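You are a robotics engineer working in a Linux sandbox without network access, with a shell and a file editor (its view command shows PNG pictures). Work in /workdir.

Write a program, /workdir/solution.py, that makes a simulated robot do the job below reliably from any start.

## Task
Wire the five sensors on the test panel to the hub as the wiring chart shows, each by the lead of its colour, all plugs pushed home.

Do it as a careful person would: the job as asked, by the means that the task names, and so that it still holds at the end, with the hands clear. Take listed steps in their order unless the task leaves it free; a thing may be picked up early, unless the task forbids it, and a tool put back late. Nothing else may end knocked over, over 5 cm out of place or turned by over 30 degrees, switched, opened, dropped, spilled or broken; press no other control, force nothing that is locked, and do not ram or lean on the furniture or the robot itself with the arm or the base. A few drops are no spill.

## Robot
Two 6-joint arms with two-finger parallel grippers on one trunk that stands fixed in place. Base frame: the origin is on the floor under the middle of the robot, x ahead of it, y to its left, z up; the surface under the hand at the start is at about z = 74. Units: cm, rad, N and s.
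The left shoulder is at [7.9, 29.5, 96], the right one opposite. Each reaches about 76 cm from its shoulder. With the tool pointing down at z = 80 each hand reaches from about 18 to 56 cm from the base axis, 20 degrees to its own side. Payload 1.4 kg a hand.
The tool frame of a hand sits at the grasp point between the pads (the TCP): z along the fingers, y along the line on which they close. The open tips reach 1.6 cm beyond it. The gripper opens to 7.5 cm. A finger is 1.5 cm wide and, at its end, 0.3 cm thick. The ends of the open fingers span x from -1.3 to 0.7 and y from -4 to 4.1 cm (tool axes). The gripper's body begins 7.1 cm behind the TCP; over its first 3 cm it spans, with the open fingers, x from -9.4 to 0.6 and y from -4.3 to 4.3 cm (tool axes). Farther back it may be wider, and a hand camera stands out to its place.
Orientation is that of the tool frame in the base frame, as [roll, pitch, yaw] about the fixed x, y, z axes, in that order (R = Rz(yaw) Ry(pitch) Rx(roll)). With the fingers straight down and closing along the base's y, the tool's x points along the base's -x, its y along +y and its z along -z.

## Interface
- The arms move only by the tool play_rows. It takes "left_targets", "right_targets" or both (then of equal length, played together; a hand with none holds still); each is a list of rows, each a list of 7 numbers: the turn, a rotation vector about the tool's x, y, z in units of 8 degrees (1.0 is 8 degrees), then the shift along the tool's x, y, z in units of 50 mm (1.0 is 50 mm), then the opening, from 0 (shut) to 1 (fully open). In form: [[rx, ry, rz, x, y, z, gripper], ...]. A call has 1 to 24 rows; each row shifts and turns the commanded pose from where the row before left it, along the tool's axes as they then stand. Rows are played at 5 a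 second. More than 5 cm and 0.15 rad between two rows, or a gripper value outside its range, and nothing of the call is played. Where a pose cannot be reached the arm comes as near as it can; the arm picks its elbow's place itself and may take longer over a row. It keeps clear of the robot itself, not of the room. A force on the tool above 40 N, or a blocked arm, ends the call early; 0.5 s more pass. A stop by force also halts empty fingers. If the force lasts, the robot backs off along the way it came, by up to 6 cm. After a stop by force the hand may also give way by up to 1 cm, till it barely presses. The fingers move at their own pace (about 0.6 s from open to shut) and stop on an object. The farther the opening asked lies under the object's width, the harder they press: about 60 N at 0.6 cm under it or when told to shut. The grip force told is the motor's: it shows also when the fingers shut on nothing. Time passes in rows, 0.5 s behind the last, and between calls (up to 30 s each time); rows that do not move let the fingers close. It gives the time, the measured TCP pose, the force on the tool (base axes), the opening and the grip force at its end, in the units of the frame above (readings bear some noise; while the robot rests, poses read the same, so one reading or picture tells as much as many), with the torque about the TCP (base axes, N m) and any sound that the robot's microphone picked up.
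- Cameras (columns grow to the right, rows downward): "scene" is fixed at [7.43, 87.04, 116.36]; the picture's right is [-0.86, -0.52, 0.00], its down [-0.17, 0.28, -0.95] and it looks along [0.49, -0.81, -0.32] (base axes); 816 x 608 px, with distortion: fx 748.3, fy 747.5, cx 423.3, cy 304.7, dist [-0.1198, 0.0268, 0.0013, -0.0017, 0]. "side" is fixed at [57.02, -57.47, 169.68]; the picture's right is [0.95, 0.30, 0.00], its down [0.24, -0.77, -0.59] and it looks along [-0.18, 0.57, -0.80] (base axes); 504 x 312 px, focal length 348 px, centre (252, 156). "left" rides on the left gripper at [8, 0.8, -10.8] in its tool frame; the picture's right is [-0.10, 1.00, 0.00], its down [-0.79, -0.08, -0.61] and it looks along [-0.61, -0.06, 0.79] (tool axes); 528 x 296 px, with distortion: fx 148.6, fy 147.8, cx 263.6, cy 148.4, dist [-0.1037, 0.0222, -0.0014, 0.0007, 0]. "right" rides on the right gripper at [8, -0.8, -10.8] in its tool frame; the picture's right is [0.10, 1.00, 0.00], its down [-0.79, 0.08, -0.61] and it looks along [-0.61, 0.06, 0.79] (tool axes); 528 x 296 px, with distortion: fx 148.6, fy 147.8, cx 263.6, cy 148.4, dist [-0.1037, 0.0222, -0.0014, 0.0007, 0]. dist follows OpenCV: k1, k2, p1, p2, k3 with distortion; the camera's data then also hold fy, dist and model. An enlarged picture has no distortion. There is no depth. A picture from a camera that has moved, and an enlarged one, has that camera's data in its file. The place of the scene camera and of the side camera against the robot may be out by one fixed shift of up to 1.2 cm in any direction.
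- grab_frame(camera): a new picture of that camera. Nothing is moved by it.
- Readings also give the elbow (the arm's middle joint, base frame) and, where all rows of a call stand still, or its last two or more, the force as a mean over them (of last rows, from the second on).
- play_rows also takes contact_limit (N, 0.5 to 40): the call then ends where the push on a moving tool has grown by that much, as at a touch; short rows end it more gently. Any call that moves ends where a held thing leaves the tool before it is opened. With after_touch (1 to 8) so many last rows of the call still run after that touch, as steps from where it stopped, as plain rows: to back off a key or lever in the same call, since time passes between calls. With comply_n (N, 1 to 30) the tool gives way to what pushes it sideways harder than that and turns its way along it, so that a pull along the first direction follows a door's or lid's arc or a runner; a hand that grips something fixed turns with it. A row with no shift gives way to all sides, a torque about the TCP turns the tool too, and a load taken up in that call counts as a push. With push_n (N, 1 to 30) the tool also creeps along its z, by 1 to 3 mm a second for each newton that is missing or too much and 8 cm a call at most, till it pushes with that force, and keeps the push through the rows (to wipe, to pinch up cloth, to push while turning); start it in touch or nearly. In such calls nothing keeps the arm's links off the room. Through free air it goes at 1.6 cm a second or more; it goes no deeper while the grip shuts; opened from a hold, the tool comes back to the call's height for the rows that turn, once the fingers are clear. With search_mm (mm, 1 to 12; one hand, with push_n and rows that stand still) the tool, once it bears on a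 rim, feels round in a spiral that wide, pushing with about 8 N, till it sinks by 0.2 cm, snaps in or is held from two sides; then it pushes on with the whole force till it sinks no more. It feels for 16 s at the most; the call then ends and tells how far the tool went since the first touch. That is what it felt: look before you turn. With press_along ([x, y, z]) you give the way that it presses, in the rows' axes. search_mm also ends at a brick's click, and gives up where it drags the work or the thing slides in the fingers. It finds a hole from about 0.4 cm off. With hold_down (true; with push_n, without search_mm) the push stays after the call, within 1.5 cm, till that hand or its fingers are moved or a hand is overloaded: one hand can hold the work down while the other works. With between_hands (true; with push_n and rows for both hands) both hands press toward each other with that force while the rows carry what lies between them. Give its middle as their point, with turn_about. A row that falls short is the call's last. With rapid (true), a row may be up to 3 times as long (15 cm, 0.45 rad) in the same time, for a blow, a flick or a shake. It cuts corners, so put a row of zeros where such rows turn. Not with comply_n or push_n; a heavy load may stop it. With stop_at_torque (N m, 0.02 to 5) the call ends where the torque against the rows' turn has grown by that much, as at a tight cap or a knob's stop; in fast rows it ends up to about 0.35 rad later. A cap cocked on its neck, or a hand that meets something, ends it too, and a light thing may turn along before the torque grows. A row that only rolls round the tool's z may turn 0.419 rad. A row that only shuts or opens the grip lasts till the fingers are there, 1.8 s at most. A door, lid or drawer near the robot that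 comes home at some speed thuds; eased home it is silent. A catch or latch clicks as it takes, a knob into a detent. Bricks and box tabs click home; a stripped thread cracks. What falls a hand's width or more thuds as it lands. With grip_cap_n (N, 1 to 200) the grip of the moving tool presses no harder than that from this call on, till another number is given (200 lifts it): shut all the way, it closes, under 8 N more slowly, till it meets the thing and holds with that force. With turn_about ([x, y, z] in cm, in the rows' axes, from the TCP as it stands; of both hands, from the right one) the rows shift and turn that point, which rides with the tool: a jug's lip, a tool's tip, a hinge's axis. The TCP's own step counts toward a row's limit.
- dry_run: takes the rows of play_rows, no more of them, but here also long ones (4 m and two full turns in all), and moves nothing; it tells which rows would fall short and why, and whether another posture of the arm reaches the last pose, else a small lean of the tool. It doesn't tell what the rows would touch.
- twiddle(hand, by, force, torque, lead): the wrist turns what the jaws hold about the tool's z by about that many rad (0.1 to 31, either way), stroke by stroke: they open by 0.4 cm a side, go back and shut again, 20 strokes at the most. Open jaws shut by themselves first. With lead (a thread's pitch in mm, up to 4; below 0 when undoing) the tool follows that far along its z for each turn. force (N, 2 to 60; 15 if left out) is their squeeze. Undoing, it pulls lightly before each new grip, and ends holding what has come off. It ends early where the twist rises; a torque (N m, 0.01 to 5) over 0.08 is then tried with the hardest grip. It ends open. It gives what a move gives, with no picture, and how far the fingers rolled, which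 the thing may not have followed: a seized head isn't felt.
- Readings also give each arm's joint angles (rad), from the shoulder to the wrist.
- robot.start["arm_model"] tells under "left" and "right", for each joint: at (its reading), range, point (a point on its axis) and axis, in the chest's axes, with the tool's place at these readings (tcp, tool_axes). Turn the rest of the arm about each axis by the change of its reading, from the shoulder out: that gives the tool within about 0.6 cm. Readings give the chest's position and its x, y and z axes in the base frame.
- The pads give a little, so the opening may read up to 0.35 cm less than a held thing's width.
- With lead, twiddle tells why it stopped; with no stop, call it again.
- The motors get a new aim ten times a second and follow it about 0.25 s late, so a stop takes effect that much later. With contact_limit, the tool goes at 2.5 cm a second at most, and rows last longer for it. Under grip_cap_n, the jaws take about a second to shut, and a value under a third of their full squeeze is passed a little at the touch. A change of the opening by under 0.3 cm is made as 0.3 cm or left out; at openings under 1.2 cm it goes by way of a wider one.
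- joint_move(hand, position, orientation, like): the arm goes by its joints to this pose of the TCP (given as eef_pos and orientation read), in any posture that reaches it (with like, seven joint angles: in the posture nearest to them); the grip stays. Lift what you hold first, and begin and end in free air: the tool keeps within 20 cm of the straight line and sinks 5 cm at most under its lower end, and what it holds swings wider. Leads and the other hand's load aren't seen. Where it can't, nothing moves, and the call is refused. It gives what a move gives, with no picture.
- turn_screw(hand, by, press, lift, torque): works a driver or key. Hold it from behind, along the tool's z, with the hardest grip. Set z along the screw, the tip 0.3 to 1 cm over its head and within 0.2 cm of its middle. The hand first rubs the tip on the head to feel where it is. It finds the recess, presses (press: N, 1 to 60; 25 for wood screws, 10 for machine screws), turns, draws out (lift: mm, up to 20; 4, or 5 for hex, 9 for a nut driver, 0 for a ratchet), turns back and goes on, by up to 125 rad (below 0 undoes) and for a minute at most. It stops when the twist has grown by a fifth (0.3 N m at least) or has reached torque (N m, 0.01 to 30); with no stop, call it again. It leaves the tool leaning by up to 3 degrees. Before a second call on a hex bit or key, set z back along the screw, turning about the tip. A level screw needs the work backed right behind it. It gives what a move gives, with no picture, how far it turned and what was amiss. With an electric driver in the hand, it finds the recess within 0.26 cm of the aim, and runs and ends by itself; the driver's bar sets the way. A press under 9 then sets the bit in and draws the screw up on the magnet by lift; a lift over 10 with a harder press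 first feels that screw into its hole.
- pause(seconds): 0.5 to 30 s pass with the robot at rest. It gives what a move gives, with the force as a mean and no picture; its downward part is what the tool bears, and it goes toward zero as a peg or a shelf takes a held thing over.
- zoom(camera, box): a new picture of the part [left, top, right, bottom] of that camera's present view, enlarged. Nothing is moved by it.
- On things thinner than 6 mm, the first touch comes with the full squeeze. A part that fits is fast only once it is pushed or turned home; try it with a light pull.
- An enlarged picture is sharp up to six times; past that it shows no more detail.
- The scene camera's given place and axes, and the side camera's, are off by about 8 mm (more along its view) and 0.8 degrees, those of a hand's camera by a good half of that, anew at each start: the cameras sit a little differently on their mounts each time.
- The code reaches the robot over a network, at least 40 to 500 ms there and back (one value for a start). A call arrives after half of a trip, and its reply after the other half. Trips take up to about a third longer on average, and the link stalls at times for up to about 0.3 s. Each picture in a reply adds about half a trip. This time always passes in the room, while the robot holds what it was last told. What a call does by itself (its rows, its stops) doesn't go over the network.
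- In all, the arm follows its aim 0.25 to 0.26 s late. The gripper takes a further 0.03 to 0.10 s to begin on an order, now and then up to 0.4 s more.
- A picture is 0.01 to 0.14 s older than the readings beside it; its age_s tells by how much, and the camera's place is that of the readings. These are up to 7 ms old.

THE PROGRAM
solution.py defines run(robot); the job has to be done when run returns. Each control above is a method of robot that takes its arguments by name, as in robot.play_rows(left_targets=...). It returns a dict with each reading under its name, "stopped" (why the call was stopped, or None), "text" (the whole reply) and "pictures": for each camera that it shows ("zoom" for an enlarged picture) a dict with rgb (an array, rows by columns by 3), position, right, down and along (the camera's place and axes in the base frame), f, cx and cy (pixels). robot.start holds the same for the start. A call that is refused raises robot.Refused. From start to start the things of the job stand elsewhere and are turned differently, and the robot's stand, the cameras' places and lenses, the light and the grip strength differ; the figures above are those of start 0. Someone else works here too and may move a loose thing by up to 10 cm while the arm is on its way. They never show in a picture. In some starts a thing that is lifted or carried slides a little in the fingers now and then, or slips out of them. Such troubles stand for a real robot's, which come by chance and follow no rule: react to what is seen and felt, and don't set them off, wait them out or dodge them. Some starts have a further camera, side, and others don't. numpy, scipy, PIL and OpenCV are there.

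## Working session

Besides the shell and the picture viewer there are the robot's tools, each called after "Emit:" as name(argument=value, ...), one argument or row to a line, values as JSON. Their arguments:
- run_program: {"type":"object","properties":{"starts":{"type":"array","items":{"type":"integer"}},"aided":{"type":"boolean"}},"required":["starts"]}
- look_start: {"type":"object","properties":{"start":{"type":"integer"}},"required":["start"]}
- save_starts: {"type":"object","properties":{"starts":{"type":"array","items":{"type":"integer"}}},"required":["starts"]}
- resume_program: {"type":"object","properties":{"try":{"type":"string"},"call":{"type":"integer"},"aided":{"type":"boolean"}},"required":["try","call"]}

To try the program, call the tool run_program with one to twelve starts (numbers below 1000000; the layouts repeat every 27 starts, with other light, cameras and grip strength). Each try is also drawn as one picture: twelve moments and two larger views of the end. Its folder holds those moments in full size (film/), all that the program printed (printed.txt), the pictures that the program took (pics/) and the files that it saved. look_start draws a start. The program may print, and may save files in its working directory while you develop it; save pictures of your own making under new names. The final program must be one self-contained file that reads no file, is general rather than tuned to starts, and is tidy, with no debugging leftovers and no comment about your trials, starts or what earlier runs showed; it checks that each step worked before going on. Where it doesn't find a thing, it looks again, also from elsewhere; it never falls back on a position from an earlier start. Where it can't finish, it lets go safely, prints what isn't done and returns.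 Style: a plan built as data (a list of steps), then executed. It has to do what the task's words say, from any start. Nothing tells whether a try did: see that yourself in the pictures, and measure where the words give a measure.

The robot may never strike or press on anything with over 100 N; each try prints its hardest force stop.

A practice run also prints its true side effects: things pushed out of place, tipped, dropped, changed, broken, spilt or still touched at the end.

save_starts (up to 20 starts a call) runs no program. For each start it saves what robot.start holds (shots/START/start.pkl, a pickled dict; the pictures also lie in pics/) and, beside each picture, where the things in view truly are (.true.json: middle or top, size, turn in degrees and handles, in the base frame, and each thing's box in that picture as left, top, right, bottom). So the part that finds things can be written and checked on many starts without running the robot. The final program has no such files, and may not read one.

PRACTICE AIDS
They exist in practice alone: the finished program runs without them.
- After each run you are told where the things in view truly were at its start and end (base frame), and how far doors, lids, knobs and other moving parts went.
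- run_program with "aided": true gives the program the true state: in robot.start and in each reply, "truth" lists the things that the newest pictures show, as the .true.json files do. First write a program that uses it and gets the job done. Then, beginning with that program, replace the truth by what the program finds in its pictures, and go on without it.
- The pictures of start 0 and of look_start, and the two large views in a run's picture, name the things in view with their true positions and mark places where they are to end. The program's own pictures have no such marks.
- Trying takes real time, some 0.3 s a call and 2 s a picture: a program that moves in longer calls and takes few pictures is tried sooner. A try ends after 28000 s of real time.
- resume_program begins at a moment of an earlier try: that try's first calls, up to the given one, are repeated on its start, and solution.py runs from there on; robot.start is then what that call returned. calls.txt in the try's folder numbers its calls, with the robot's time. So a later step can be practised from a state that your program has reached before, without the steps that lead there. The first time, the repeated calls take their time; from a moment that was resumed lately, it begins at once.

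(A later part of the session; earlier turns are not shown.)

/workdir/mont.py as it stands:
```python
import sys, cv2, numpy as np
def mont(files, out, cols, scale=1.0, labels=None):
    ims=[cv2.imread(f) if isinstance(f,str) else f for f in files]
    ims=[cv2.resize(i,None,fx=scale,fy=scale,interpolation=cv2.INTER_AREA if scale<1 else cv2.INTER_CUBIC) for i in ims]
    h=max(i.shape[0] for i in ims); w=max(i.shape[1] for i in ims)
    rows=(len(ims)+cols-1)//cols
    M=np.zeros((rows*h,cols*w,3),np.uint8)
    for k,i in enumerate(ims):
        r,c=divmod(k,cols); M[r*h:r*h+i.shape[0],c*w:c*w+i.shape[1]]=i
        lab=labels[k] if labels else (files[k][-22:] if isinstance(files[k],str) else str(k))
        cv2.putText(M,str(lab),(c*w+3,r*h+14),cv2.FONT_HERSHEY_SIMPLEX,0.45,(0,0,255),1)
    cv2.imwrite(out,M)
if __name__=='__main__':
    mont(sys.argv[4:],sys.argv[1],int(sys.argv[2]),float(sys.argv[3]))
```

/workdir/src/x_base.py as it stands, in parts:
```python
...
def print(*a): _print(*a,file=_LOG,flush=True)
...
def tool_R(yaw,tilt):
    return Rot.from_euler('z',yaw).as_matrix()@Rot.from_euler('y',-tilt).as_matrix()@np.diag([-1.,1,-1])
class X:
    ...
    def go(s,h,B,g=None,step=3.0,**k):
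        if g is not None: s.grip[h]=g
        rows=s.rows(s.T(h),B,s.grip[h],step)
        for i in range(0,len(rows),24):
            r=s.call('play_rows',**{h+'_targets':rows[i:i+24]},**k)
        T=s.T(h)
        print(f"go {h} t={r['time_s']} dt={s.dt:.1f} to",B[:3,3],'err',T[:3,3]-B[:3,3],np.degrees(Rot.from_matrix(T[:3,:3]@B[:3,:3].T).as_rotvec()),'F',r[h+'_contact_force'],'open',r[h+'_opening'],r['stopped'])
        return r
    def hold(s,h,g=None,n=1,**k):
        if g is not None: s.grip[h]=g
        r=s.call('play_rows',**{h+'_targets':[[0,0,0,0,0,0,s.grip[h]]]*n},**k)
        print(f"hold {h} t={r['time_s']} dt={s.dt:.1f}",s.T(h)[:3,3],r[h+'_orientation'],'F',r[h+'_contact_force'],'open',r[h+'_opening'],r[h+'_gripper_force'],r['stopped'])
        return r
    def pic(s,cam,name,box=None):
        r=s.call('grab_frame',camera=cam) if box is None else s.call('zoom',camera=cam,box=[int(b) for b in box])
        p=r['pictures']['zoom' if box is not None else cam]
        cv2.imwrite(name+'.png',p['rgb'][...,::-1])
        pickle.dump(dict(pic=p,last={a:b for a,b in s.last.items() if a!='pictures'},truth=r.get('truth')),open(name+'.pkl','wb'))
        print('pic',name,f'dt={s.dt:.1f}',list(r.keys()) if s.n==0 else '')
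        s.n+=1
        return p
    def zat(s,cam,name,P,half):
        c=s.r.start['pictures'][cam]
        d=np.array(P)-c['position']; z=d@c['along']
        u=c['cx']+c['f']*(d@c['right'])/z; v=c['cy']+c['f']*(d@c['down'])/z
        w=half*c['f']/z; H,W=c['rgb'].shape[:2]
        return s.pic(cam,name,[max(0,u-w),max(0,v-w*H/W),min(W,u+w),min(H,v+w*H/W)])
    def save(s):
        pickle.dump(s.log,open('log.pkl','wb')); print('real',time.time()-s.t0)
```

View /workdir/tmp/a.png

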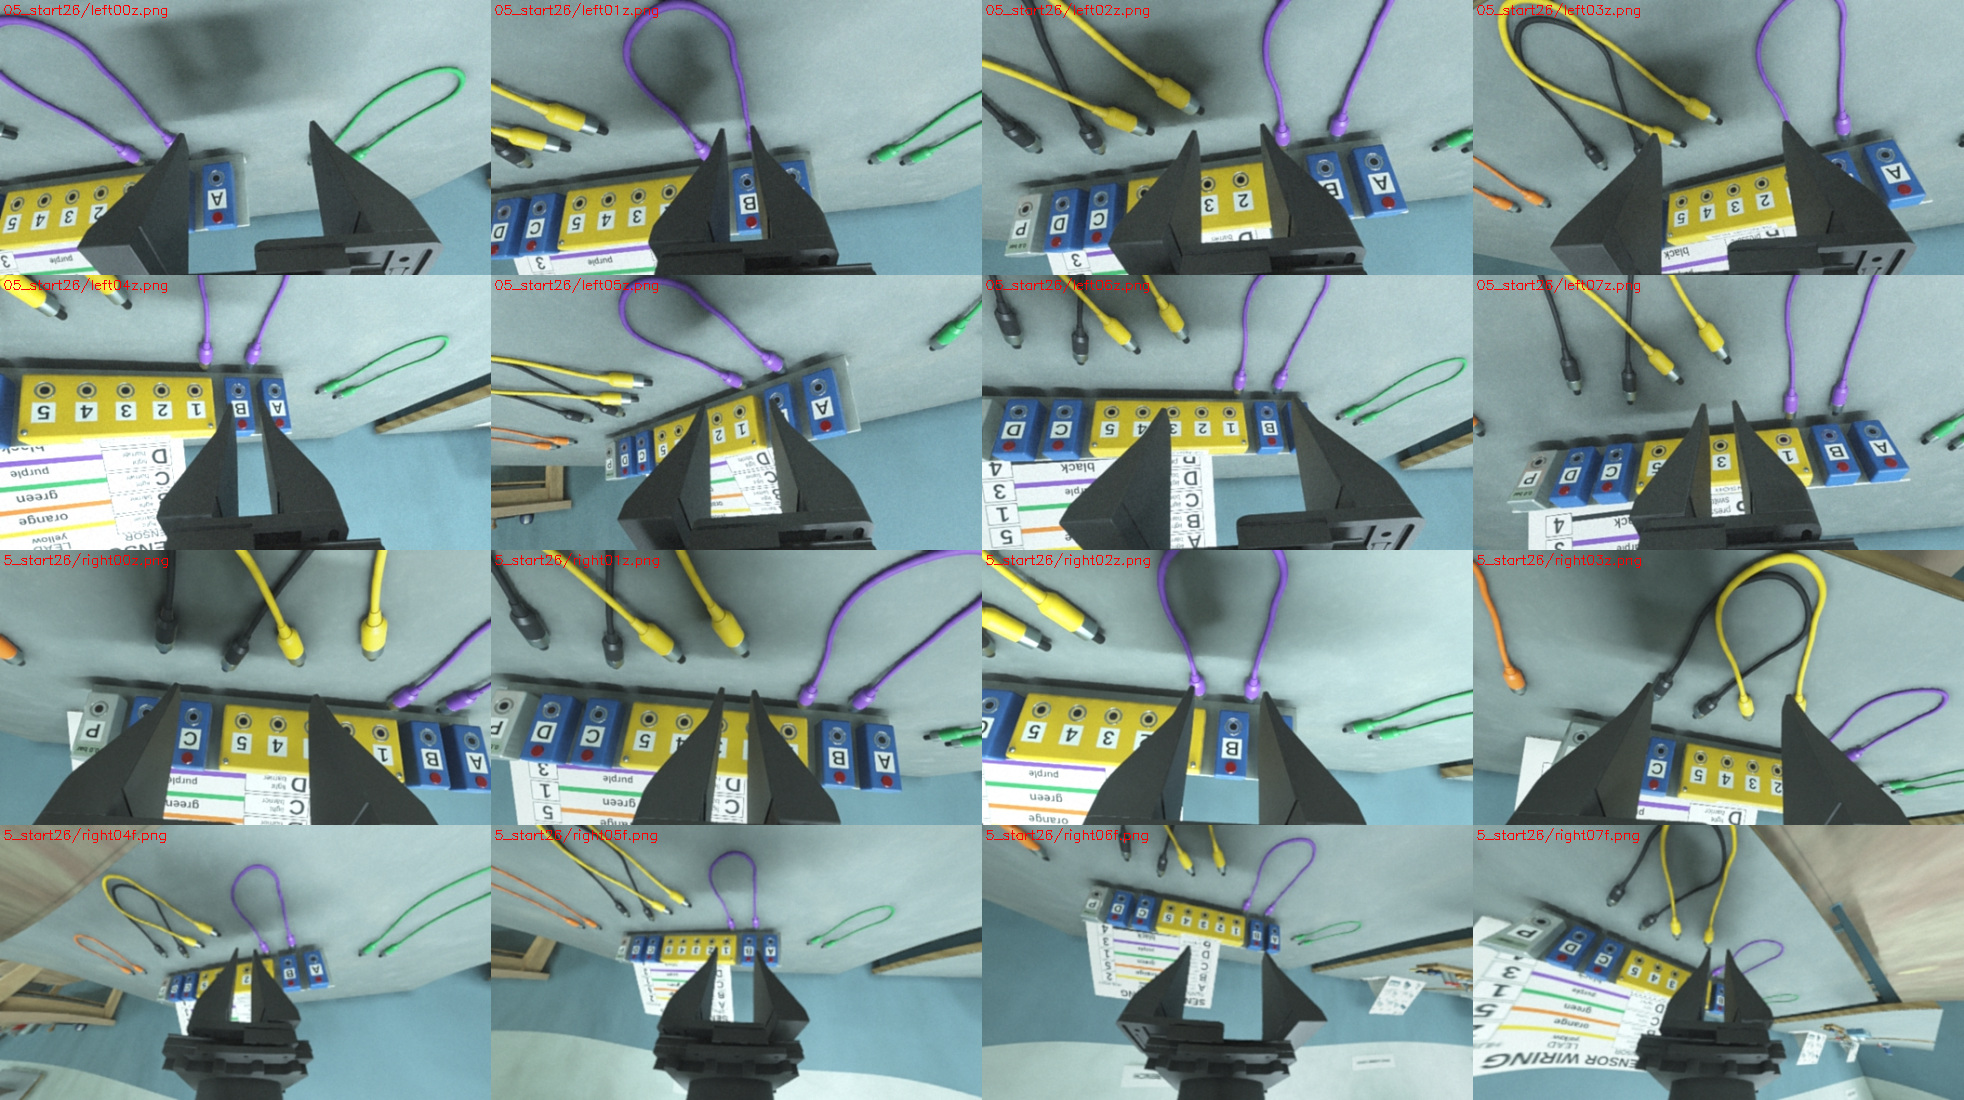

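```bash
cd /workdir; cat > fitmodel.py <<'E'
import numpy as np, cv2, pickle, json
from scipy.spatial.transform import Rotation as Rot
from scipy.optimize import least_squares
from scipy.ndimage import map_coordinates, gaussian_filter
from mont import mont
np.set_printoptions(precision=3,suppress=True,linewidth=150)
def load(n):
    p=pickle.load(open(n+'.pkl','rb'))['pic']; return p
def loadp(n):
    p=json.load(open(n+'.json')); p['rgb']=cv2.imread(n+'.png')[...,::-1]; return p
# params
names=['lw','lh','lz','rin','rout','yB','yA','yC','yD','yP','xs','xP','slw','slh','slz','zs','ledz','ledr','ledx']
v0=np.array([1.9,1.9,2.2,0.42,0.85,11.5,15.8,-11.5,-15.8,-20.2,0,0,2.2,2.2,2.3,0,4.3,0.5,-0.2])
def model(v):
    m=dict(zip(names,v)); P=[];N=[];K=[]
    def rect(x,y,z,w,h):
        for t in np.linspace(-.38,.38,5):
            for s in(-1,1):
                P.append([x,y+s*w/2,z+t*h]);N.append([0,s,0]);K.append(0)
                P.append([x,y+t*w,z+s*h/2]);N.append([0,0,s]);K.append(0)
    def circ(x,y,z,r,k):
        for a in np.linspace(0,2*np.pi,12,endpoint=False):
            P.append([x,y+r*np.cos(a),z+r*np.sin(a)]);N.append([0,np.cos(a),np.sin(a)]);K.append(k)
    for i in range(5):
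        y=(2-i)*3.4; rect(0,y,m['lz'],m['lw'],m['lh']); circ(0,y,0,m['rin'],1); circ(0,y,0,m['rout'],2)
    for n in 'ABCDP':
        x=m['xP'] if n=='P' else m['xs']; y=m['y'+n]
        rect(x,y,m['slz'],m['slw'],m['slh']); circ(x,y,m['zs'],m['rin'],1)
        if n!='P': circ(m['ledx'],y,m['ledz'],m['ledr'],3)
    return np.array(P),np.array(N,float),np.array(K)
def proj(p,x,P):
    Q=Rot.from_rotvec(x[:3]).apply(P)+x[3:]
    return Q[:,:2]/Q[:,2:]*p['f']+[p['cx'],p['cy']]
def init(p,pts):
    O=np.array([[0,y,z] for y,z,_,_ in pts],float); I=np.array([[u,v] for _,_,u,v in pts],float)
    K=np.array([[p['f'],0,p['cx']],[0,p['f'],p['cy']],[0,0,1]])
    R=np.array([p['right'],p['down'],p['along']]); x=np.r_[Rot.from_matrix(R).as_rotvec(),R@(np.array([49,4,78])-p['position'])]
    return least_squares(lambda x:(proj(p,x,O)-I).ravel(),x).x
R4='runs/004_start0/';R3='runs/003_start0/pics/'
s=lambda u,v,u0,v0:((u-u0)/1.2,(v-v0)/1.2)
V=[(load(R4+'a8'),[(6.8,0,*s(1065,908,634,748)),(-6.8,0,*s(819,908,634,748)),(6.8,2.2,*s(1066,946,634,748)),(-6.8,2.2,*s(818,946,634,748))]),
(load(R4+'a1'),[(6.8,0,*s(1062,103,634,0)),(-6.8,0,*s(842,100,634,0)),(6.8,2.2,*s(1067,134,634,0)),(-6.8,2.2,*s(837,132,634,0))]),
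(loadp(R3+'001_zoom'),[(6.8,0,541,274),(-3.4,0,759,118),(6.8,2.2,541,180),(-3.4,2.2,761,40)]),
(loadp(R3+'004_zoom'),[(3.4,0,983-816,1176-606),(-6.8,0,1186-816,1030-606),(6.8,2.2,905-816,1136-606),(-6.8,2.2,1189-816,945-606)]),
(load(R4+'a9'),[(6.8,0,947-816,439),(-6.8,0,1146-816,299),(6.8,2.2,946-816,374),(-6.8,2.2,1147-816,240)])]
X=[init(p,q) for p,q in V]; v=v0.copy()
for it,rng in enumerate([.5,.4,.3,.2,.12,.12,.1]):
    P,N,K=model(v); obs=[]
    for (p,_),x in zip(V,X):
        im=p['rgb'].astype(float); ch=[-im.min(2),im.max(2),-(im.min(2)-im.max(2)),im[...,2]-im[...,0]]
        t=np.linspace(-rng,rng,41); U=proj(p,x,(P[:,None]+N[:,None]*t[None,:,None]).reshape(-1,3)).reshape(len(P),-1,2)
        prof=np.zeros(U.shape[:2])
        for k in range(4): prof[K==k]=map_coordinates(gaussian_filter(ch[k],.7),[U[K==k,:,1],U[K==k,:,0]],order=3,cval=np.nan)
        g=np.gradient(prof,axis=1)/(t[1]-t[0]); g=np.nan_to_num(g); j=g.argmax(1); ok=(g.max(1)>150)&(j>0)&(j<40)
        if it<3: ok&=K!=2
        T=np.cross(N,[1,0,0]); d=proj(p,x,P+T*.01)-proj(p,x,P); n=np.c_[d[:,1],-d[:,0]]; n/=np.linalg.norm(n,axis=1)[:,None]
        obs.append((ok,U[np.arange(len(P)),j],n))
    def res(z):
        P=model(z[:len(v)])[0]; out=[(z[:len(v)]-v0)*.01]
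        for i,((p,_),(ok,U,n)) in enumerate(zip(V,obs)):
            out.append(((proj(p,z[len(v)+6*i:][:6],P)-U)*n).sum(1)[ok])
        return np.concatenate(out)
    r=least_squares(res,np.r_[v,np.ravel(X)],loss='cauchy',f_scale=.7); v=r.x[:len(v)]; X=r.x[len(v):].reshape(-1,6)
print({k:round(float(a),3) for k,a in zip(names,v)},np.median(abs(r.fun)))
ims=[]
for (p,_),x in zip(V,X):
    R=np.array([p['right'],p['down'],p['along']]); print(p['position']+R.T@x[3:],np.degrees(Rot.from_matrix(R.T@Rot.from_rotvec(x[:3]).as_matrix()).as_euler('xyz')))
    ys,zs=np.meshgrid(np.arange(24,-24,-.025),np.arange(7,-5,-.025)); U=proj(p,x,np.c_[0*ys.ravel(),ys.ravel(),zs.ravel()]).reshape(*ys.shape,2).astype('f4')
    im=cv2.remap(np.ascontiguousarray(p['rgb'][...,::-1]),U[...,0],U[...,1],cv2.INTER_CUBIC)
    for q in model(v)[0]: cv2.circle(im,(int((24-q[1])*40),int((7-q[2])*40)),1,(0,255,0),-1)
    ims.append(im)
mont([ims[0],ims[2],ims[3]],'tmp/a.png',1)
E
python3 fitmodel.py
```

```text
{'lw': 1.805, 'lh': 1.89, 'lz': 2.159, 'rin': 0.398, 'rout': 0.863, 'yB': 11.636, 'yA': 16.113, 'yC': -11.631, 'yD': -16.102, 'yP': -20.568, 'xs': 0.003, 'xP': 0.002, 'slw': 1.809, 'slh': 1.891, 'slz': 2.156, 'zs': -0.003, 'ledz': 3.965, 'ledr': 0.542, 'ledx': 0.007} 0.14774132083583588
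[46.047  7.604 78.251] [ 4.488  0.925 -4.225]
[46.226  7.997 79.541] [ 3.28   1.062 -4.966]
[43.764 17.181 82.689] [ 0.158  0.268 -0.076]
[43.774 17.164 82.678] [ 0.17   0.232 -0.072]
[43.75  17.217 82.705] [ 0.179  0.23  -0.047]
```

View /workdir/tmp/a.png

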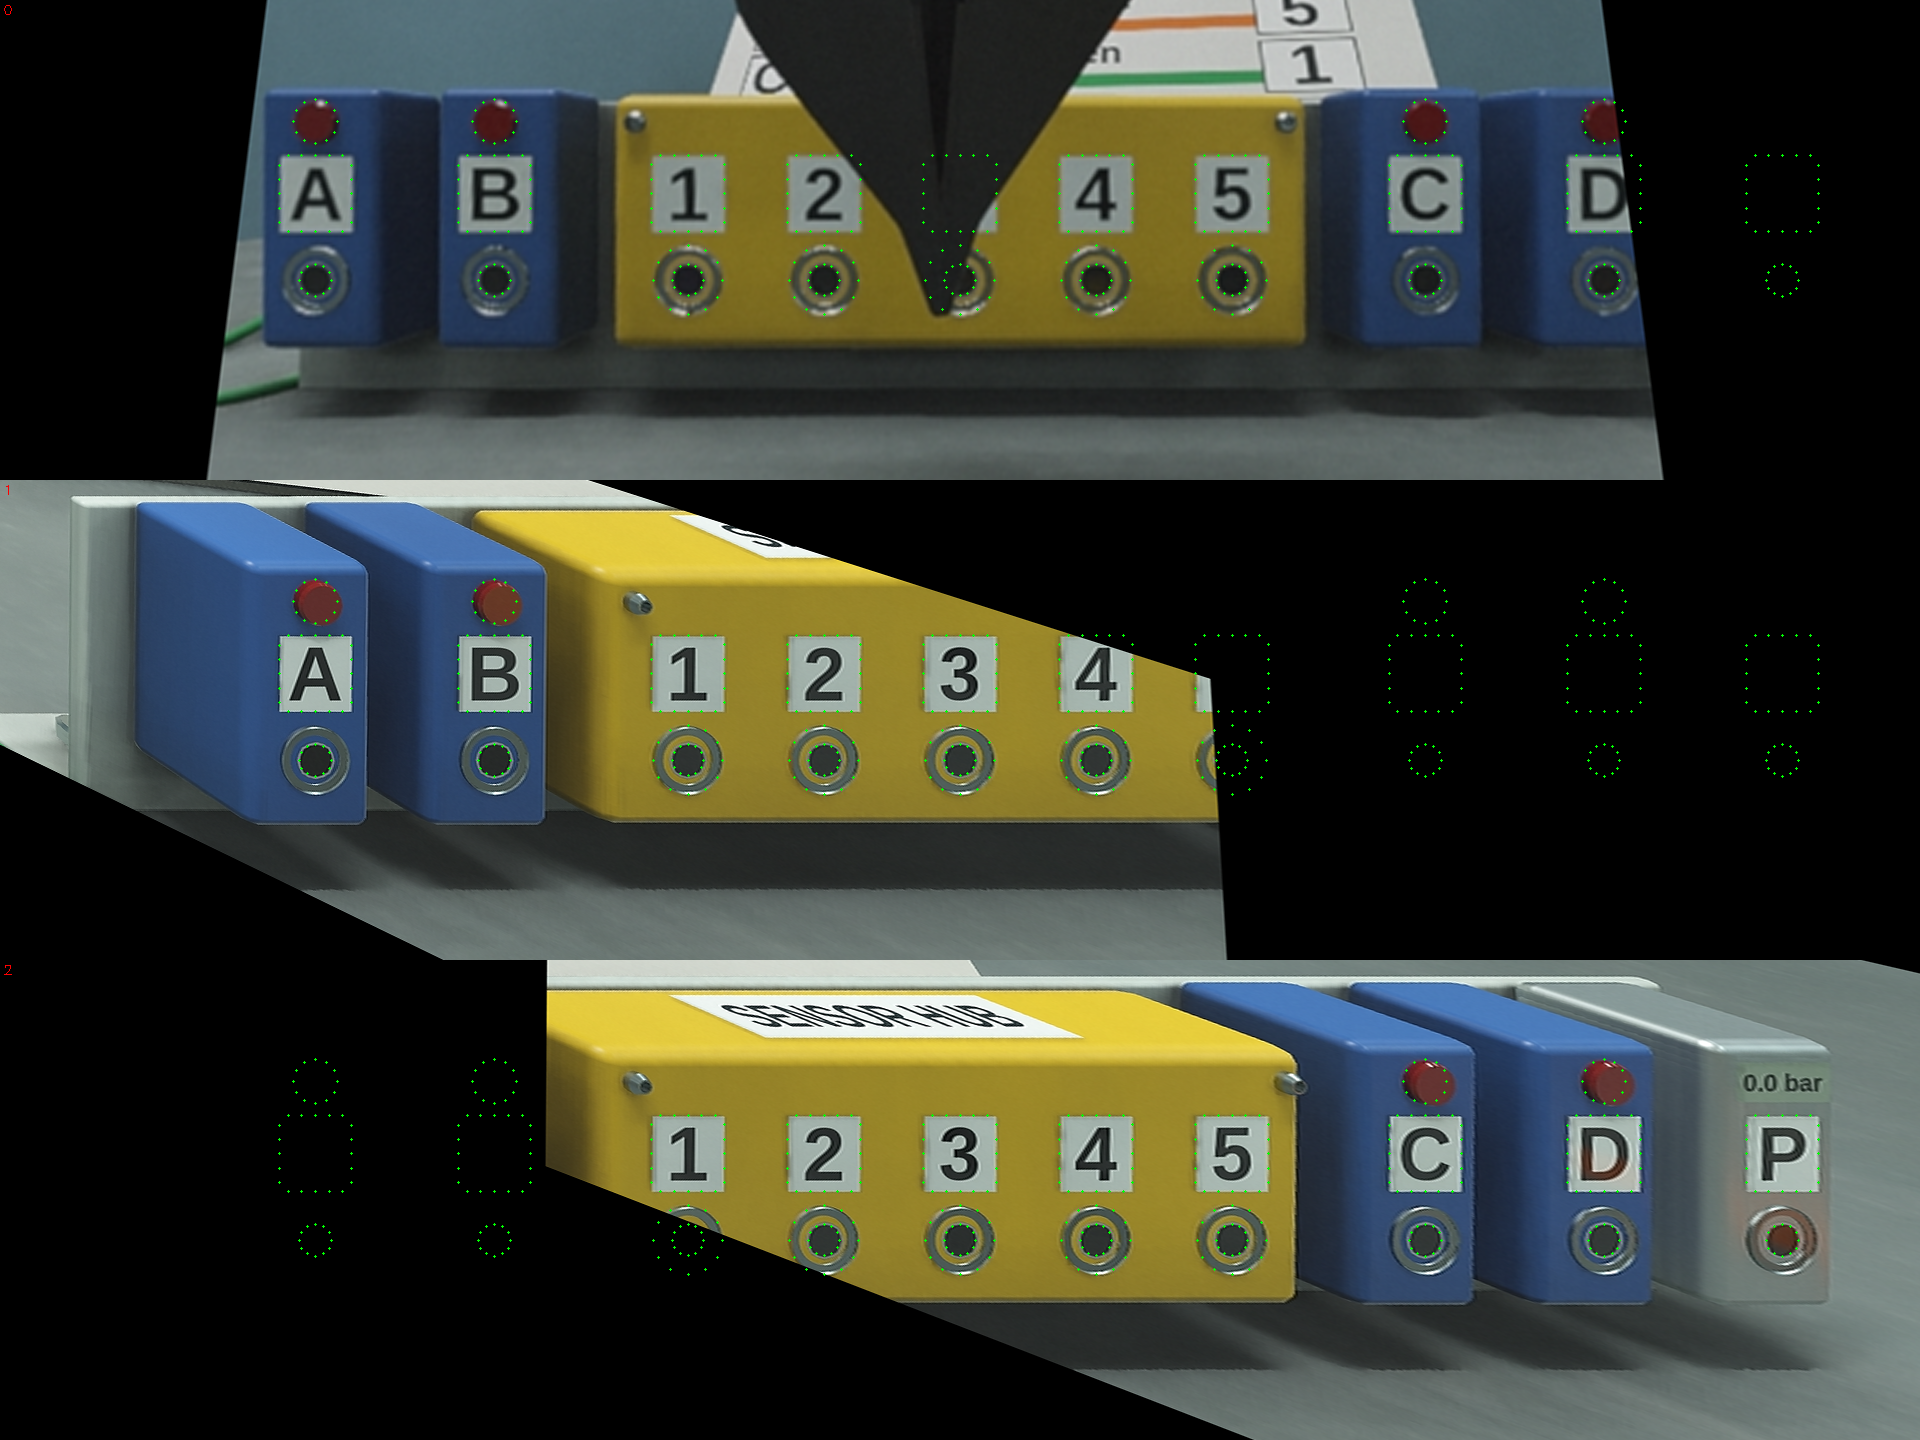

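```bash
cd /workdir; cat > src/a_geom.py <<'E'
import cv2
import numpy as np
from scipy import ndimage
from scipy.optimize import least_squares
from scipy.spatial.transform import Rotation

SIDES = {"left": 1, "right": -1}
UP = np.array([0.0, 0.0, 1.0])
rad = np.radians


def pose(rotation=np.eye(3), position=(0, 0, 0)):
    frame = np.eye(4)
    frame[:3, :3], frame[:3, 3] = rotation, position
    return frame


def turn(vector):
    return cv2.Rodrigues(np.asarray(vector, float))[0]


def rotvec(matrix):
    return Rotation.from_matrix(matrix[:3, :3]).as_rotvec()


def twist(six):
    return pose(turn(six[:3]), six[3:6])


def inverse(frame):
    return pose(frame[:3, :3].T, -frame[:3, :3].T @ frame[:3, 3])


def carry(frame, points):
    return np.asarray(points, float) @ frame[:3, :3].T + frame[:3, 3]


def shifted(frame, offset):
    return pose(frame[:3, :3], frame[:3, 3] + offset)


def unit(vector):
    vector = np.asarray(vector, float)
    return vector / (np.linalg.norm(vector, axis=-1, keepdims=True) + 1e-12)


def heading(yaw):
    return np.array([np.cos(yaw), np.sin(yaw), 0.0])


def wrap(angle):
    return (angle + np.pi) % (2 * np.pi) - np.pi


def tool_axes(yaw, tilt):
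    """Fingers down, leaning forward by tilt, with the camera looking toward yaw."""
    return turn([0, 0, yaw]) @ turn([0, -tilt, 0]) @ np.diag([-1.0, 1.0, -1.0])


class Picture:
    """An undistorted picture; frame is the camera's pose (right, down, along)."""

    def __init__(self, data):
        self.rgb = np.asarray(data["rgb"], np.float32)
        self.f = float(data["f"])
        self.centre = np.array([data["cx"], data["cy"]], float)
        axes = np.array([data["right"], data["down"], data["along"]], float).T
        self.frame = pose(Rotation.from_matrix(axes).as_matrix(), data["position"])

    def pixels(self, local):
        return local[..., :2] / np.maximum(local[..., 2:], 0.5) * self.f + self.centre

    def project(self, points, frame=None):
        return self.pixels(carry(inverse(self.frame if frame is None else frame), points))

    def rays(self, pixels):
        flat = (np.asarray(pixels, float) - self.centre) / self.f
        return np.concatenate([flat, np.ones_like(flat[..., :1])], -1)

    def inside(self, pixels, margin=1):
        height, width = self.rgb.shape[:2]
        return ((pixels >= margin) & (pixels <= [width - 1 - margin, height - 1 - margin])).all(-1)


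def sample(image, pixels, border=0.0):
    grid = np.asarray(pixels, np.float32).reshape(pixels.shape[0], -1, 2)
    out = cv2.remap(image, grid, None, cv2.INTER_LINEAR, borderValue=(border,) * 4)
    return out.reshape(pixels.shape[:-1] + image.shape[2:])


def ramp(value, low, high):
    return np.clip((value - low) / (high - low), 0, 1)


def balanced(rgb):
    """The picture without its colour cast, scaled so that its greys are about 1."""
    few = rgb[::3, ::3].reshape(-1, 3)
    top = few.max(1)
    grey = few[(top - few.min(1) < 0.27 * top) & (top > 65) & (top < 245)]
    return rgb / (np.median(grey, 0) if len(grey) > 100 else np.full(3, 128, np.float32))


def peaks(slope):
    """Place (to a fraction of a sample) and height of each row's maximum."""
    at = np.clip(slope.argmax(1), 1, slope.shape[1] - 2)
    before, top, after = (slope[np.arange(len(slope)), at + k] for k in (-1, 0, 1))
    fraction = 0.5 * (before - after) / np.minimum(before - 2 * top + after, -1e-6)
    return at + np.clip(fraction, -1, 1), np.where((top >= before) & (top >= after), top, 0)

E
cat > src/b_panel.py <<'E'

# The panel's frame: origin in the middle hub port, x into the face, y to the left, z up.
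SOCKETS = {"A": 18.0, "B": 13.0, "1": 7.6, "2": 3.8, "3": 0.0, "4": -3.8, "5": -7.6,
           "C": -13.0, "D": -18.0, "P": -23.0}
SOCKET_HEIGHT = 4.5
LABEL = (2.0, 2.1, 2.41)
BORE = 0.445


def face_outline():
    """Points and outward normals on the edges of the labels and the bores."""
    points, normals, is_bore = [], [], []
    width, height, lift = LABEL
    for y in SOCKETS.values():
        for t in np.linspace(-0.38, 0.38, 5):
            for s in (-1, 1):
                points += [[0, y + s * width / 2, lift + t * height], [0, y + t * width, lift + s * height / 2]]
                normals += [[0, s, 0], [0, 0, s]]
                is_bore += [False, False]
        for a in np.linspace(0, 2 * np.pi, 12, endpoint=False):
            points.append([0, y + BORE * np.cos(a), BORE * np.sin(a)])
            normals.append([0, np.cos(a), np.sin(a)])
            is_bore.append(True)
    return np.array(points), np.array(normals, float), np.array(is_bore)


FACE_POINTS, FACE_NORMALS, FACE_BORE = face_outline()


def face_pattern(y, z):
    """Weights for yellow, blue and white at these places of the face."""
    label = np.zeros(y.shape, bool)
    socket, sensor = label.copy(), label.copy()
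    for name, at in SOCKETS.items():
        label |= (abs(y - at) < LABEL[0] / 2) & (abs(z - LABEL[2]) < LABEL[1] / 2)
        socket |= np.hypot(y - at, z) < 0.95
        if name in "ABCD":
            sensor |= (abs(y - at) < 1.5) & (abs(z - 1.75) < 3.5)
    hub = (abs(y) < 9.65) & (abs(z - 1.7) < 3.45)
    near = (y > -26) & (y < 22) & (abs(z - 1.7) < 5.5)
    plain = ~(label | socket)
    yellow = np.where(hub, np.where(plain, 1.0, -2.0), -1.0 * near)
    blue = np.where(sensor, np.where(plain, 1.5, -1.5), np.where(hub, -1.5, -0.3 * near))
    white = np.where(label, 1.5, -0.5 * (hub | sensor))
    return np.dstack([yellow, blue, white]).astype(np.float32)


def face_colours(rgb):
    red, green, blue = np.moveaxis(cv2.GaussianBlur(balanced(rgb), (0, 0), 0.7), -1, 0)
    top = np.maximum(np.maximum(red, green), blue) + 0.1
    low = np.minimum(np.minimum(red, green), blue)
    return np.dstack([ramp((np.minimum(red, green) - blue) / top, 0.15, 0.35) * (red < 1.55 * green),
                      ramp((blue - red) / top, 0.22, 0.4) * ramp((blue - green) / top, 0.1, 0.22) * (green > red),
                      ramp(low, 0.6, 0.9) * ramp(low / top, 0.5, 0.65)]).astype(np.float32)


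def match_face(picture, guess, wide):
    """The panel's pose in the camera's frame, roughly, by its pattern of colours."""
    cell = 0.3
    span_y, span_z = (48, 24) if wide else (34, 13)
    y, z = np.meshgrid(np.arange(-span_y, span_y, cell), np.arange(-span_z, span_z, cell))
    seen = sample(face_colours(picture.rgb), picture.pixels(carry(guess, np.dstack([0 * y, y, z]))))
    u, v = np.meshgrid(np.arange(-27, 27, cell), np.arange(-8, 9, cell))

    def place(u, v, roll, scale, slant):
        depth = scale * (1 - slant * u)
        return (np.cos(roll) * u + np.sin(roll) * v) / depth, (np.cos(roll) * v - np.sin(roll) * u) / depth

    def score(shape):
        fit = cv2.matchTemplate(seen, face_pattern(*place(u, v, *shape)), cv2.TM_CCORR) / shape[1]
        _, top, _, at = cv2.minMaxLoc(fit)
        return top, shape, at

    rolls, scales = (np.arange(-9, 10, 3), np.arange(0.76, 1.3, 0.06)) if wide else ((-3, 0, 3), (0.95, 1, 1.05))
    best = max(score((rad(r), s, 0.0)) for r in rolls for s in scales)
    for step in (1, 0.5):
        for change in np.diag([rad(1.5), 0.03, 0.003])[::-1] * step:
            for sign in (-1, 1):
                while (other := score(tuple(best[1] + sign * change)))[0] > best[0]:
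                    best = other
    _, shape, (column, row) = best
    u, v = (a.ravel() for a in np.meshgrid([-14, -5, 5, 14], [-1.0, 4.0]))
    model = np.c_[0 * u, np.transpose(place(u, v, *shape))]
    found = np.c_[0 * u, u + 27 - span_y + column * cell, v + 8 - span_z + row * cell]
    target = picture.pixels(carry(guess, found))
    pixel = np.linalg.norm(guess[:3, 3]) / picture.f

    def misfit(six):
        return np.r_[(picture.pixels(carry(guess @ twist(six), model)) - target).ravel() * pixel, six[:3] * 2]

    return guess @ twist(least_squares(misfit, np.zeros(6)).x)


def fit_face(picture, guess, reaches=(0.7, 0.5, 0.3, 0.2, 0.15)):
    """Refine the panel's pose on its edges: the pose, its information matrix and the edges that agree."""
    smooth = cv2.GaussianBlur(balanced(picture.rgb), (0, 0), 0.7)
    white, bright = smooth.min(2), smooth.max(2)
    for reach in reaches:
        steps = np.linspace(-reach, reach, 21)
        lines = picture.pixels(carry(guess, FACE_POINTS[:, None] + FACE_NORMALS[:, None] * steps[:, None]))
        profile = np.where(FACE_BORE[:, None], sample(bright, lines), -sample(white, lines))
        at, slope = peaks(np.gradient(profile, axis=1) / (steps[1] - steps[0]))
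        usable = (slope > 0.8) & picture.inside(lines).all(1)
        if usable.sum() < 25:
            return guess, np.zeros((6, 6)), 0
        points, normals = FACE_POINTS[usable], FACE_NORMALS[usable]
        edge = picture.pixels(carry(guess, points + normals * (steps[0] + at[usable] * (steps[1] - steps[0]))[:, None]))
        along = picture.pixels(carry(guess, points + np.cross(normals, [0.01, 0, 0]))) - lines[usable, 10]
        across = unit(along[:, ::-1] * [1, -1])

        def misfit(six):
            gaps = ((picture.pixels(carry(guess @ twist(six), points)) - edge) * across).sum(1)
            return np.r_[gaps, six * [10, 10, 10, 0.2, 0.2, 0.2]]

        pixel = np.median(np.linalg.norm(lines[usable, -1] - lines[usable, 0], axis=1)) / (2 * reach)
        fit = least_squares(misfit, np.zeros(6), loss="cauchy", f_scale=max(0.4, 0.25 * reach * pixel), x_scale="jac")
        guess = guess @ twist(fit.x)
    agree = abs(fit.fun[:-6]) < 0.6
    return guess, fit.jac[:-6][agree].T @ fit.jac[:-6][agree], int(agree.sum())

E
cat > t_panel.py <<'E'
import glob,pickle,time,sys
exec(open('src/a_geom.py').read()+open('src/b_panel.py').read())
from mont import mont
np.set_printoptions(precision=2,suppress=True,linewidth=150)
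out={}
for run in ['005_start0','006_start1','005_start26','006_start16']:
    P=pose(np.eye(3),[52,-3,78.5]); ims=[]; cnt=[]
    for f in sorted(glob.glob(f'runs/{run}/*z.pkl')):
        d=pickle.load(open(f,'rb')); p=Picture(d['pic']); t=time.time()
        g=match_face(p,inverse(p.frame)@P,True); t1=time.time()-t
        g,I,n=fit_face(p,g); W=p.frame@g; cnt.append(n)
        #print(f[-12:],n,W[:3,3],np.degrees(rotvec(W)),round(t1,2),round(time.time()-t,2))
        out[f]=(g,I,n,p.frame,d['last'])
        im=np.ascontiguousarray(d['pic']['rgb'][...,::-1])
        for u in p.pixels(carry(g,FACE_POINTS)): cv2.circle(im,tuple(u.astype(int)),0,(0,255,0),-1)
        ims.append(im)
    print(run,cnt,t1,time.time()-t)
    mont(ims,f'tmp/{run}.png',5,0.75,cnt)
pickle.dump(out,open('tmp/pnp.pkl','wb'))
E
python3 t_panel.py
```

```text
005_start0 [182, 199, 175, 158, 240, 223, 222, 187, 219, 219, 145, 182, 223, 244, 150, 207, 216, 129, 180, 270, 276, 116, 196, 183, 228, 198, 259, 236] 0.37522411346435547 0.407073974609375
006_start1 [99, 123, 156, 146, 131, 155, 166, 195, 171, 167, 101, 134, 190, 164, 111, 132, 111, 76, 160, 191, 197, 104, 117, 125, 188, 125, 189, 174] 0.37968897819519043 0.41419339179992676
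005_start26 [109, 142, 151, 130, 170, 163, 164, 163, 160, 166, 126, 154, 209, 188, 182, 179, 132, 123, 147, 205, 201, 107, 155, 180, 197, 134, 217, 233] 0.36991024017333984 0.4016749858856201
006_start16 [89, 137, 146, 98, 149, 157, 143, 171, 139, 159, 115, 154, 186, 158, 224, 190, 164, 185, 188, 229, 233, 128, 155, 186, 240, 162, 223, 237] 0.373060941696167 0.40372753143310547
```

```bash
cd /workdir; cat > t_cal.py <<'E'
import glob,pickle,time,sys
exec(open('src/a_geom.py').read()+open('src/b_panel.py').read())
np.set_printoptions(precision=2,suppress=True,linewidth=170)
D=pickle.load(open('tmp/pnp.pkl','rb'))
J=[0,1,3,4,5,6]
def chain(m,q):
    T=pose(position=[0,0,96]); ax=[];pt=[]
    for j,a in zip(J,q):
        w=np.array(m['axis'][j]); w/=np.linalg.norm(w); p=np.array(m['point'][j])
        ax.append(T[:3,:3]@w); pt.append(carry(T,p))
        R=turn(w*(a-m['at'][j])); T=T@pose(R,p-R@p)
    return T@pose(np.array(m['tool_axes']).T,m['tcp']),np.array(ax),np.array(pt)
for run in ['005_start0','006_start1','005_start26','006_start16']:
    st=pickle.load(open(f"shots/{run.split('start')[1]}/start.pkl",'rb'))
    obs=[]
    for f,(g,I,n,C,last) in D.items():
        if run+'/' not in f: continue
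        h='left' if 'left' in f else 'right'
        q=np.array(last[h+'_joint angles'])[J]; T,ax,pt=chain(st['arm_model'][h],q)
        Tr=pose(Rotation.from_euler('xyz',last[h+'_orientation']).as_matrix(),last[h+'_eef_pos'])
        com=[(pt[1]+pt[2])/2,(pt[2]+pt[3])/2,pt[4],carry(T,[-3,0,-12])]; ms=[1.2,1.0,.6,.7]; lvl=[1,2,4,5]
        tau=np.array([sum(m*np.cross(c-pt[j],[0,0,-.0981])@ax[j] for c,m,l in zip(com,ms,lvl) if l>=j) for j in range(6)])
        obs.append((h,g,I,C,ax,pt,tau,q,np.linalg.norm(T[:3,3]-Tr[:3,3]),Tr))
    print(run,'fk',max(o[8] for o in obs))
    for mode in ['off','off+sag','off+gain','off+sag+gain']:
        def err(z):
            P=pose(turn([0,0,z[0]]),[z[1],z[2],z[3]]); out=[]
            for h,g,I,C,ax,pt,tau,q,_,_ in obs:
                y=z[4:28] if h=='left' else z[28:]
                dq=y[:6]+y[12:18]*tau*('sag' in mode)+y[18:24]*(q-[0,.8,1.7,.3,1.57,0])*('gain' in mode); T=np.eye(4)
                for w,p,a in zip(ax,pt,dq): R=turn(w*a); T=T@pose(R,p-R@p)
                E=inverse(g)@inverse(T@C@twist(y[6:12]))@P
                out.append(np.r_[rotvec(E),E[:3,3]])
            return np.array(out)
        pr=np.r_[[1/.05]*6,[1/.008]*3,[1/.4]*3,[1/.02]*6,[1/.03]*6]
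        def res(z): return np.r_[(err(z)/[.004,.01,.004,.15,.1,.1]).ravel(),z[4:]*np.r_[pr,pr]]
        r=least_squares(res,np.r_[0,52,0,78.5,np.zeros(48)],loss='soft_l1'); e=err(r.x)
        print(' ',mode,'rms deg',np.degrees(e[:,:3].std(0)),'cm',e[:,3:].std(0),'panel',np.degrees(r.x[0]).round(1),r.x[1:4])
        if mode in('off','off+sag+gain'):
          for y in (r.x[4:28],r.x[28:]): print('      off',np.degrees(y[:6]),'mount',np.degrees(y[6:9]),y[9:12],*(('sag',np.degrees(y[12:18]),'gain',y[18:]*100) if mode!='off' else ()))
print(inverse(obs[0][9])@obs[0][3]); print(inverse(obs[-1][9])@obs[-1][3])
E
python3 t_cal.py
```

```text
005_start0 fk 0.09086283517983405
  off rms deg [0.2  0.45 0.11] cm [0.08 0.08 0.07] panel -0.2 [49.26  7.13 77.79]
      off [-0.01  0.38  0.34 -1.87  0.06  5.48] mount [-0.3   0.09 -0.  ] [-0.06 -0.19  0.72]
      off [-0.63  0.33  0.81 -1.49 -0.44 -4.24] mount [-0.29 -0.04 -0.06] [-0.18  0.38  0.  ]
  off+sag rms deg [0.16 0.41 0.13] cm [0.06 0.06 0.05] panel -0.1 [48.99  7.4  78.11]
  off+gain rms deg [0.14 0.39 0.1 ] cm [0.07 0.05 0.05] panel -0.2 [49.04  7.21 78.14]
  off+sag+gain rms deg [0.13 0.38 0.1 ] cm [0.06 0.05 0.05] panel -0.2 [49.03  7.25 78.11]
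      off [ 0.27 -2.09  0.07 -1.25  0.5   5.47] mount [-0.17 -0.04 -0.1 ] [-0.05 -0.29  0.64] sag [-0.    0.17  0.15  0.01  0.03  0.  ] gain [-0.24 -1.48 -1.02 -1.16 -0.05  0.45]
      off [-0.21 -1.46  0.21 -0.55  0.03 -4.06] mount [-0.28  0.08  0.01] [-0.11  0.3   0.12] sag [ 0.    0.11  0.15 -0.01  0.09 -0.01] gain [-0.03 -0.49 -0.45 -0.95 -1.05  0.54]
006_start1 fk 0.07623356020831851
  off rms deg [0.48 1.45 0.62] cm [0.14 0.13 0.13] panel 0.5 [48.75 -2.02 78.47]
      off [-0.06 -0.15  0.57  0.01  1.58  0.91] mount [-1.21  0.22  0.08] [ 0.15 -0.77 -0.27]
      off [-0.21  0.08  1.03 -1.14 -1.02 -4.57] mount [-0.95 -0.4  -0.58] [0.03 0.08 0.31]
  off+sag rms deg [0.44 1.43 0.64] cm [0.13 0.11 0.11] panel 0.5 [48.28 -1.77 79.08]
  off+gain rms deg [0.4  1.39 0.65] cm [0.15 0.1  0.14] panel 0.8 [48.71 -1.6  79.15]
  off+sag+gain rms deg [0.38 1.42 0.65] cm [0.14 0.1  0.12] panel 0.8 [48.72 -1.46 79.01]
      off [ 0.15 -4.25 -0.44  0.79  2.26  0.76] mount [-1.24  0.06 -0.07] [ 0.36 -0.87 -0.41] sag [0.   0.31 0.3  0.28 0.23 0.  ] gain [-0.69 -3.13 -1.62 -2.   -0.17  0.73]
      off [ 1.66 -1.37 -0.57  0.18  0.37 -4.15] mount [-0.73 -0.08 -0.21] [0.06 0.03 0.41] sag [-0.    0.12  0.18 -0.05  0.06 -0.  ] gain [-1.97 -0.85 -1.01 -1.96 -1.23  0.29]
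005_start26 fk 0.08424731382420005
  off rms deg [0.21 1.02 0.2 ] cm [0.11 0.11 0.07] panel 0.8 [54.19 -6.65 77.84]
      off [-1.06  0.02  0.56 -0.38 -1.3  -4.41] mount [-1.02  0.48  0.6 ] [-0.1   0.42 -0.43]
      off [ 1.32  0.21  0.93 -2.86  2.57  0.35] mount [-0.68 -0.65 -0.71] [ 0.55 -0.02  0.44]
  off+sag rms deg [0.2  0.99 0.21] cm [0.12 0.1  0.05] panel 1.1 [53.98 -6.32 78.19]
  off+gain rms deg [0.19 1.01 0.18] cm [0.11 0.08 0.06] panel 1.3 [54.28 -6.22 78.04]
  off+sag+gain rms deg [0.19 1.02 0.18] cm [0.11 0.08 0.06] panel 1.3 [54.29 -6.22 78.04]
      off [-0.98 -1.91  0.    0.23 -0.95 -4.33] mount [-1.04  0.48  0.57] [-0.06  0.26 -0.48] sag [ 0.    0.14  0.16 -0.05 -0.   -0.01] gain [-0.76 -1.42 -0.88 -1.5  -0.64  0.08]
      off [ 2.41  0.05 -0.65 -1.89  3.38  0.41] mount [-0.61 -0.23 -0.3 ] [ 0.44 -0.05  0.41] sag [ 0.    0.06  0.1  -0.11  0.01 -0.01] gain [-1.25 -0.96 -0.69 -1.02 -0.46  0.17]
006_start16 fk 0.07208710874241075
  off rms deg [0.34 1.14 0.47] cm [0.13 0.71 0.08] panel 0.9 [ 54.38 -11.5   77.85]
      off [ 0.26  0.06  0.72 -1.5   2.25 -2.28] mount [-1.14 -0.01  0.16] [-0.29  0.56 -0.72]
      off [ 0.66  0.47  0.57 -2.53 -0.24 -1.35] mount [-0.57 -0.37 -0.62] [ 0.43  0.35 -0.39]
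  off+sag rms deg [0.31 1.13 0.48] cm [0.15 0.68 0.06] panel 1.2 [ 54.18 -11.15  78.03]
  off+gain rms deg [0.34 1.13 0.41] cm [0.15 0.7  0.07] panel 0.7 [ 54.36 -11.75  77.99]
  off+sag+gain rms deg [0.34 1.17 0.4 ] cm [0.14 0.67 0.06] panel 0.7 [ 54.48 -11.78  77.87]
      off [ 1.93 -1.71  0.2  -2.14  2.96 -1.82] mount [-1.02  0.03  0.13] [-0.17  0.52 -0.78] sag [-0.    0.2   0.    1.02  0.06 -0.  ] gain [-2.68 -3.4  -1.64 -1.36 -0.82 -0.92]
      off [ 1.19 -1.66 -1.1  -1.69  0.55 -1.19] mount [-0.53 -0.13 -0.22] [ 0.18  0.12 -0.02] sag [-0.    0.2   0.33  0.25  0.13  0.  ] gain [-0.49 -0.45  0.51 -0.96 -0.46  0.51]
[[ -0.1   -0.79  -0.61   8.19]
 [  1.    -0.08  -0.06   0.91]
 [ -0.    -0.61   0.79 -10.6 ]
 [  0.     0.     0.     1.  ]]
[[  0.1   -0.79  -0.61   7.92]
 [  1.     0.08   0.06  -0.74]
 [  0.    -0.61   0.79 -10.86]
 [  0.     0.     0.     1.  ]]
```

```bash
cd /workdir; cat src/x_base.py > solution.py; cat >> solution.py <<'E'
def run(robot):
    x=X(robot); d=np.radians
    for h,sg in(('left',1),('right',-1)):
        x.go(h,pose(tool_R(0,0),[36,30*sg,92]),g=1)
        x.go(h,pose(tool_R(0,d(-10)),[36,30*sg,88]),g=1)
        for g in (1,0.6,0.25):
            x.hold(h,g=g,n=4)
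            x.pic(h,f'{h}{g}',[210,105,318,165])
    x.pic('left','full',[0,0,528,296])
    x.go('left',pose(tool_R(d(-30),0),[36,30,88]),g=.25)
    x.zat('scene','prof',x.T('left')[:3,3]+[0,0,5],14)
    x.save()
E
```

```text
(no output)
```

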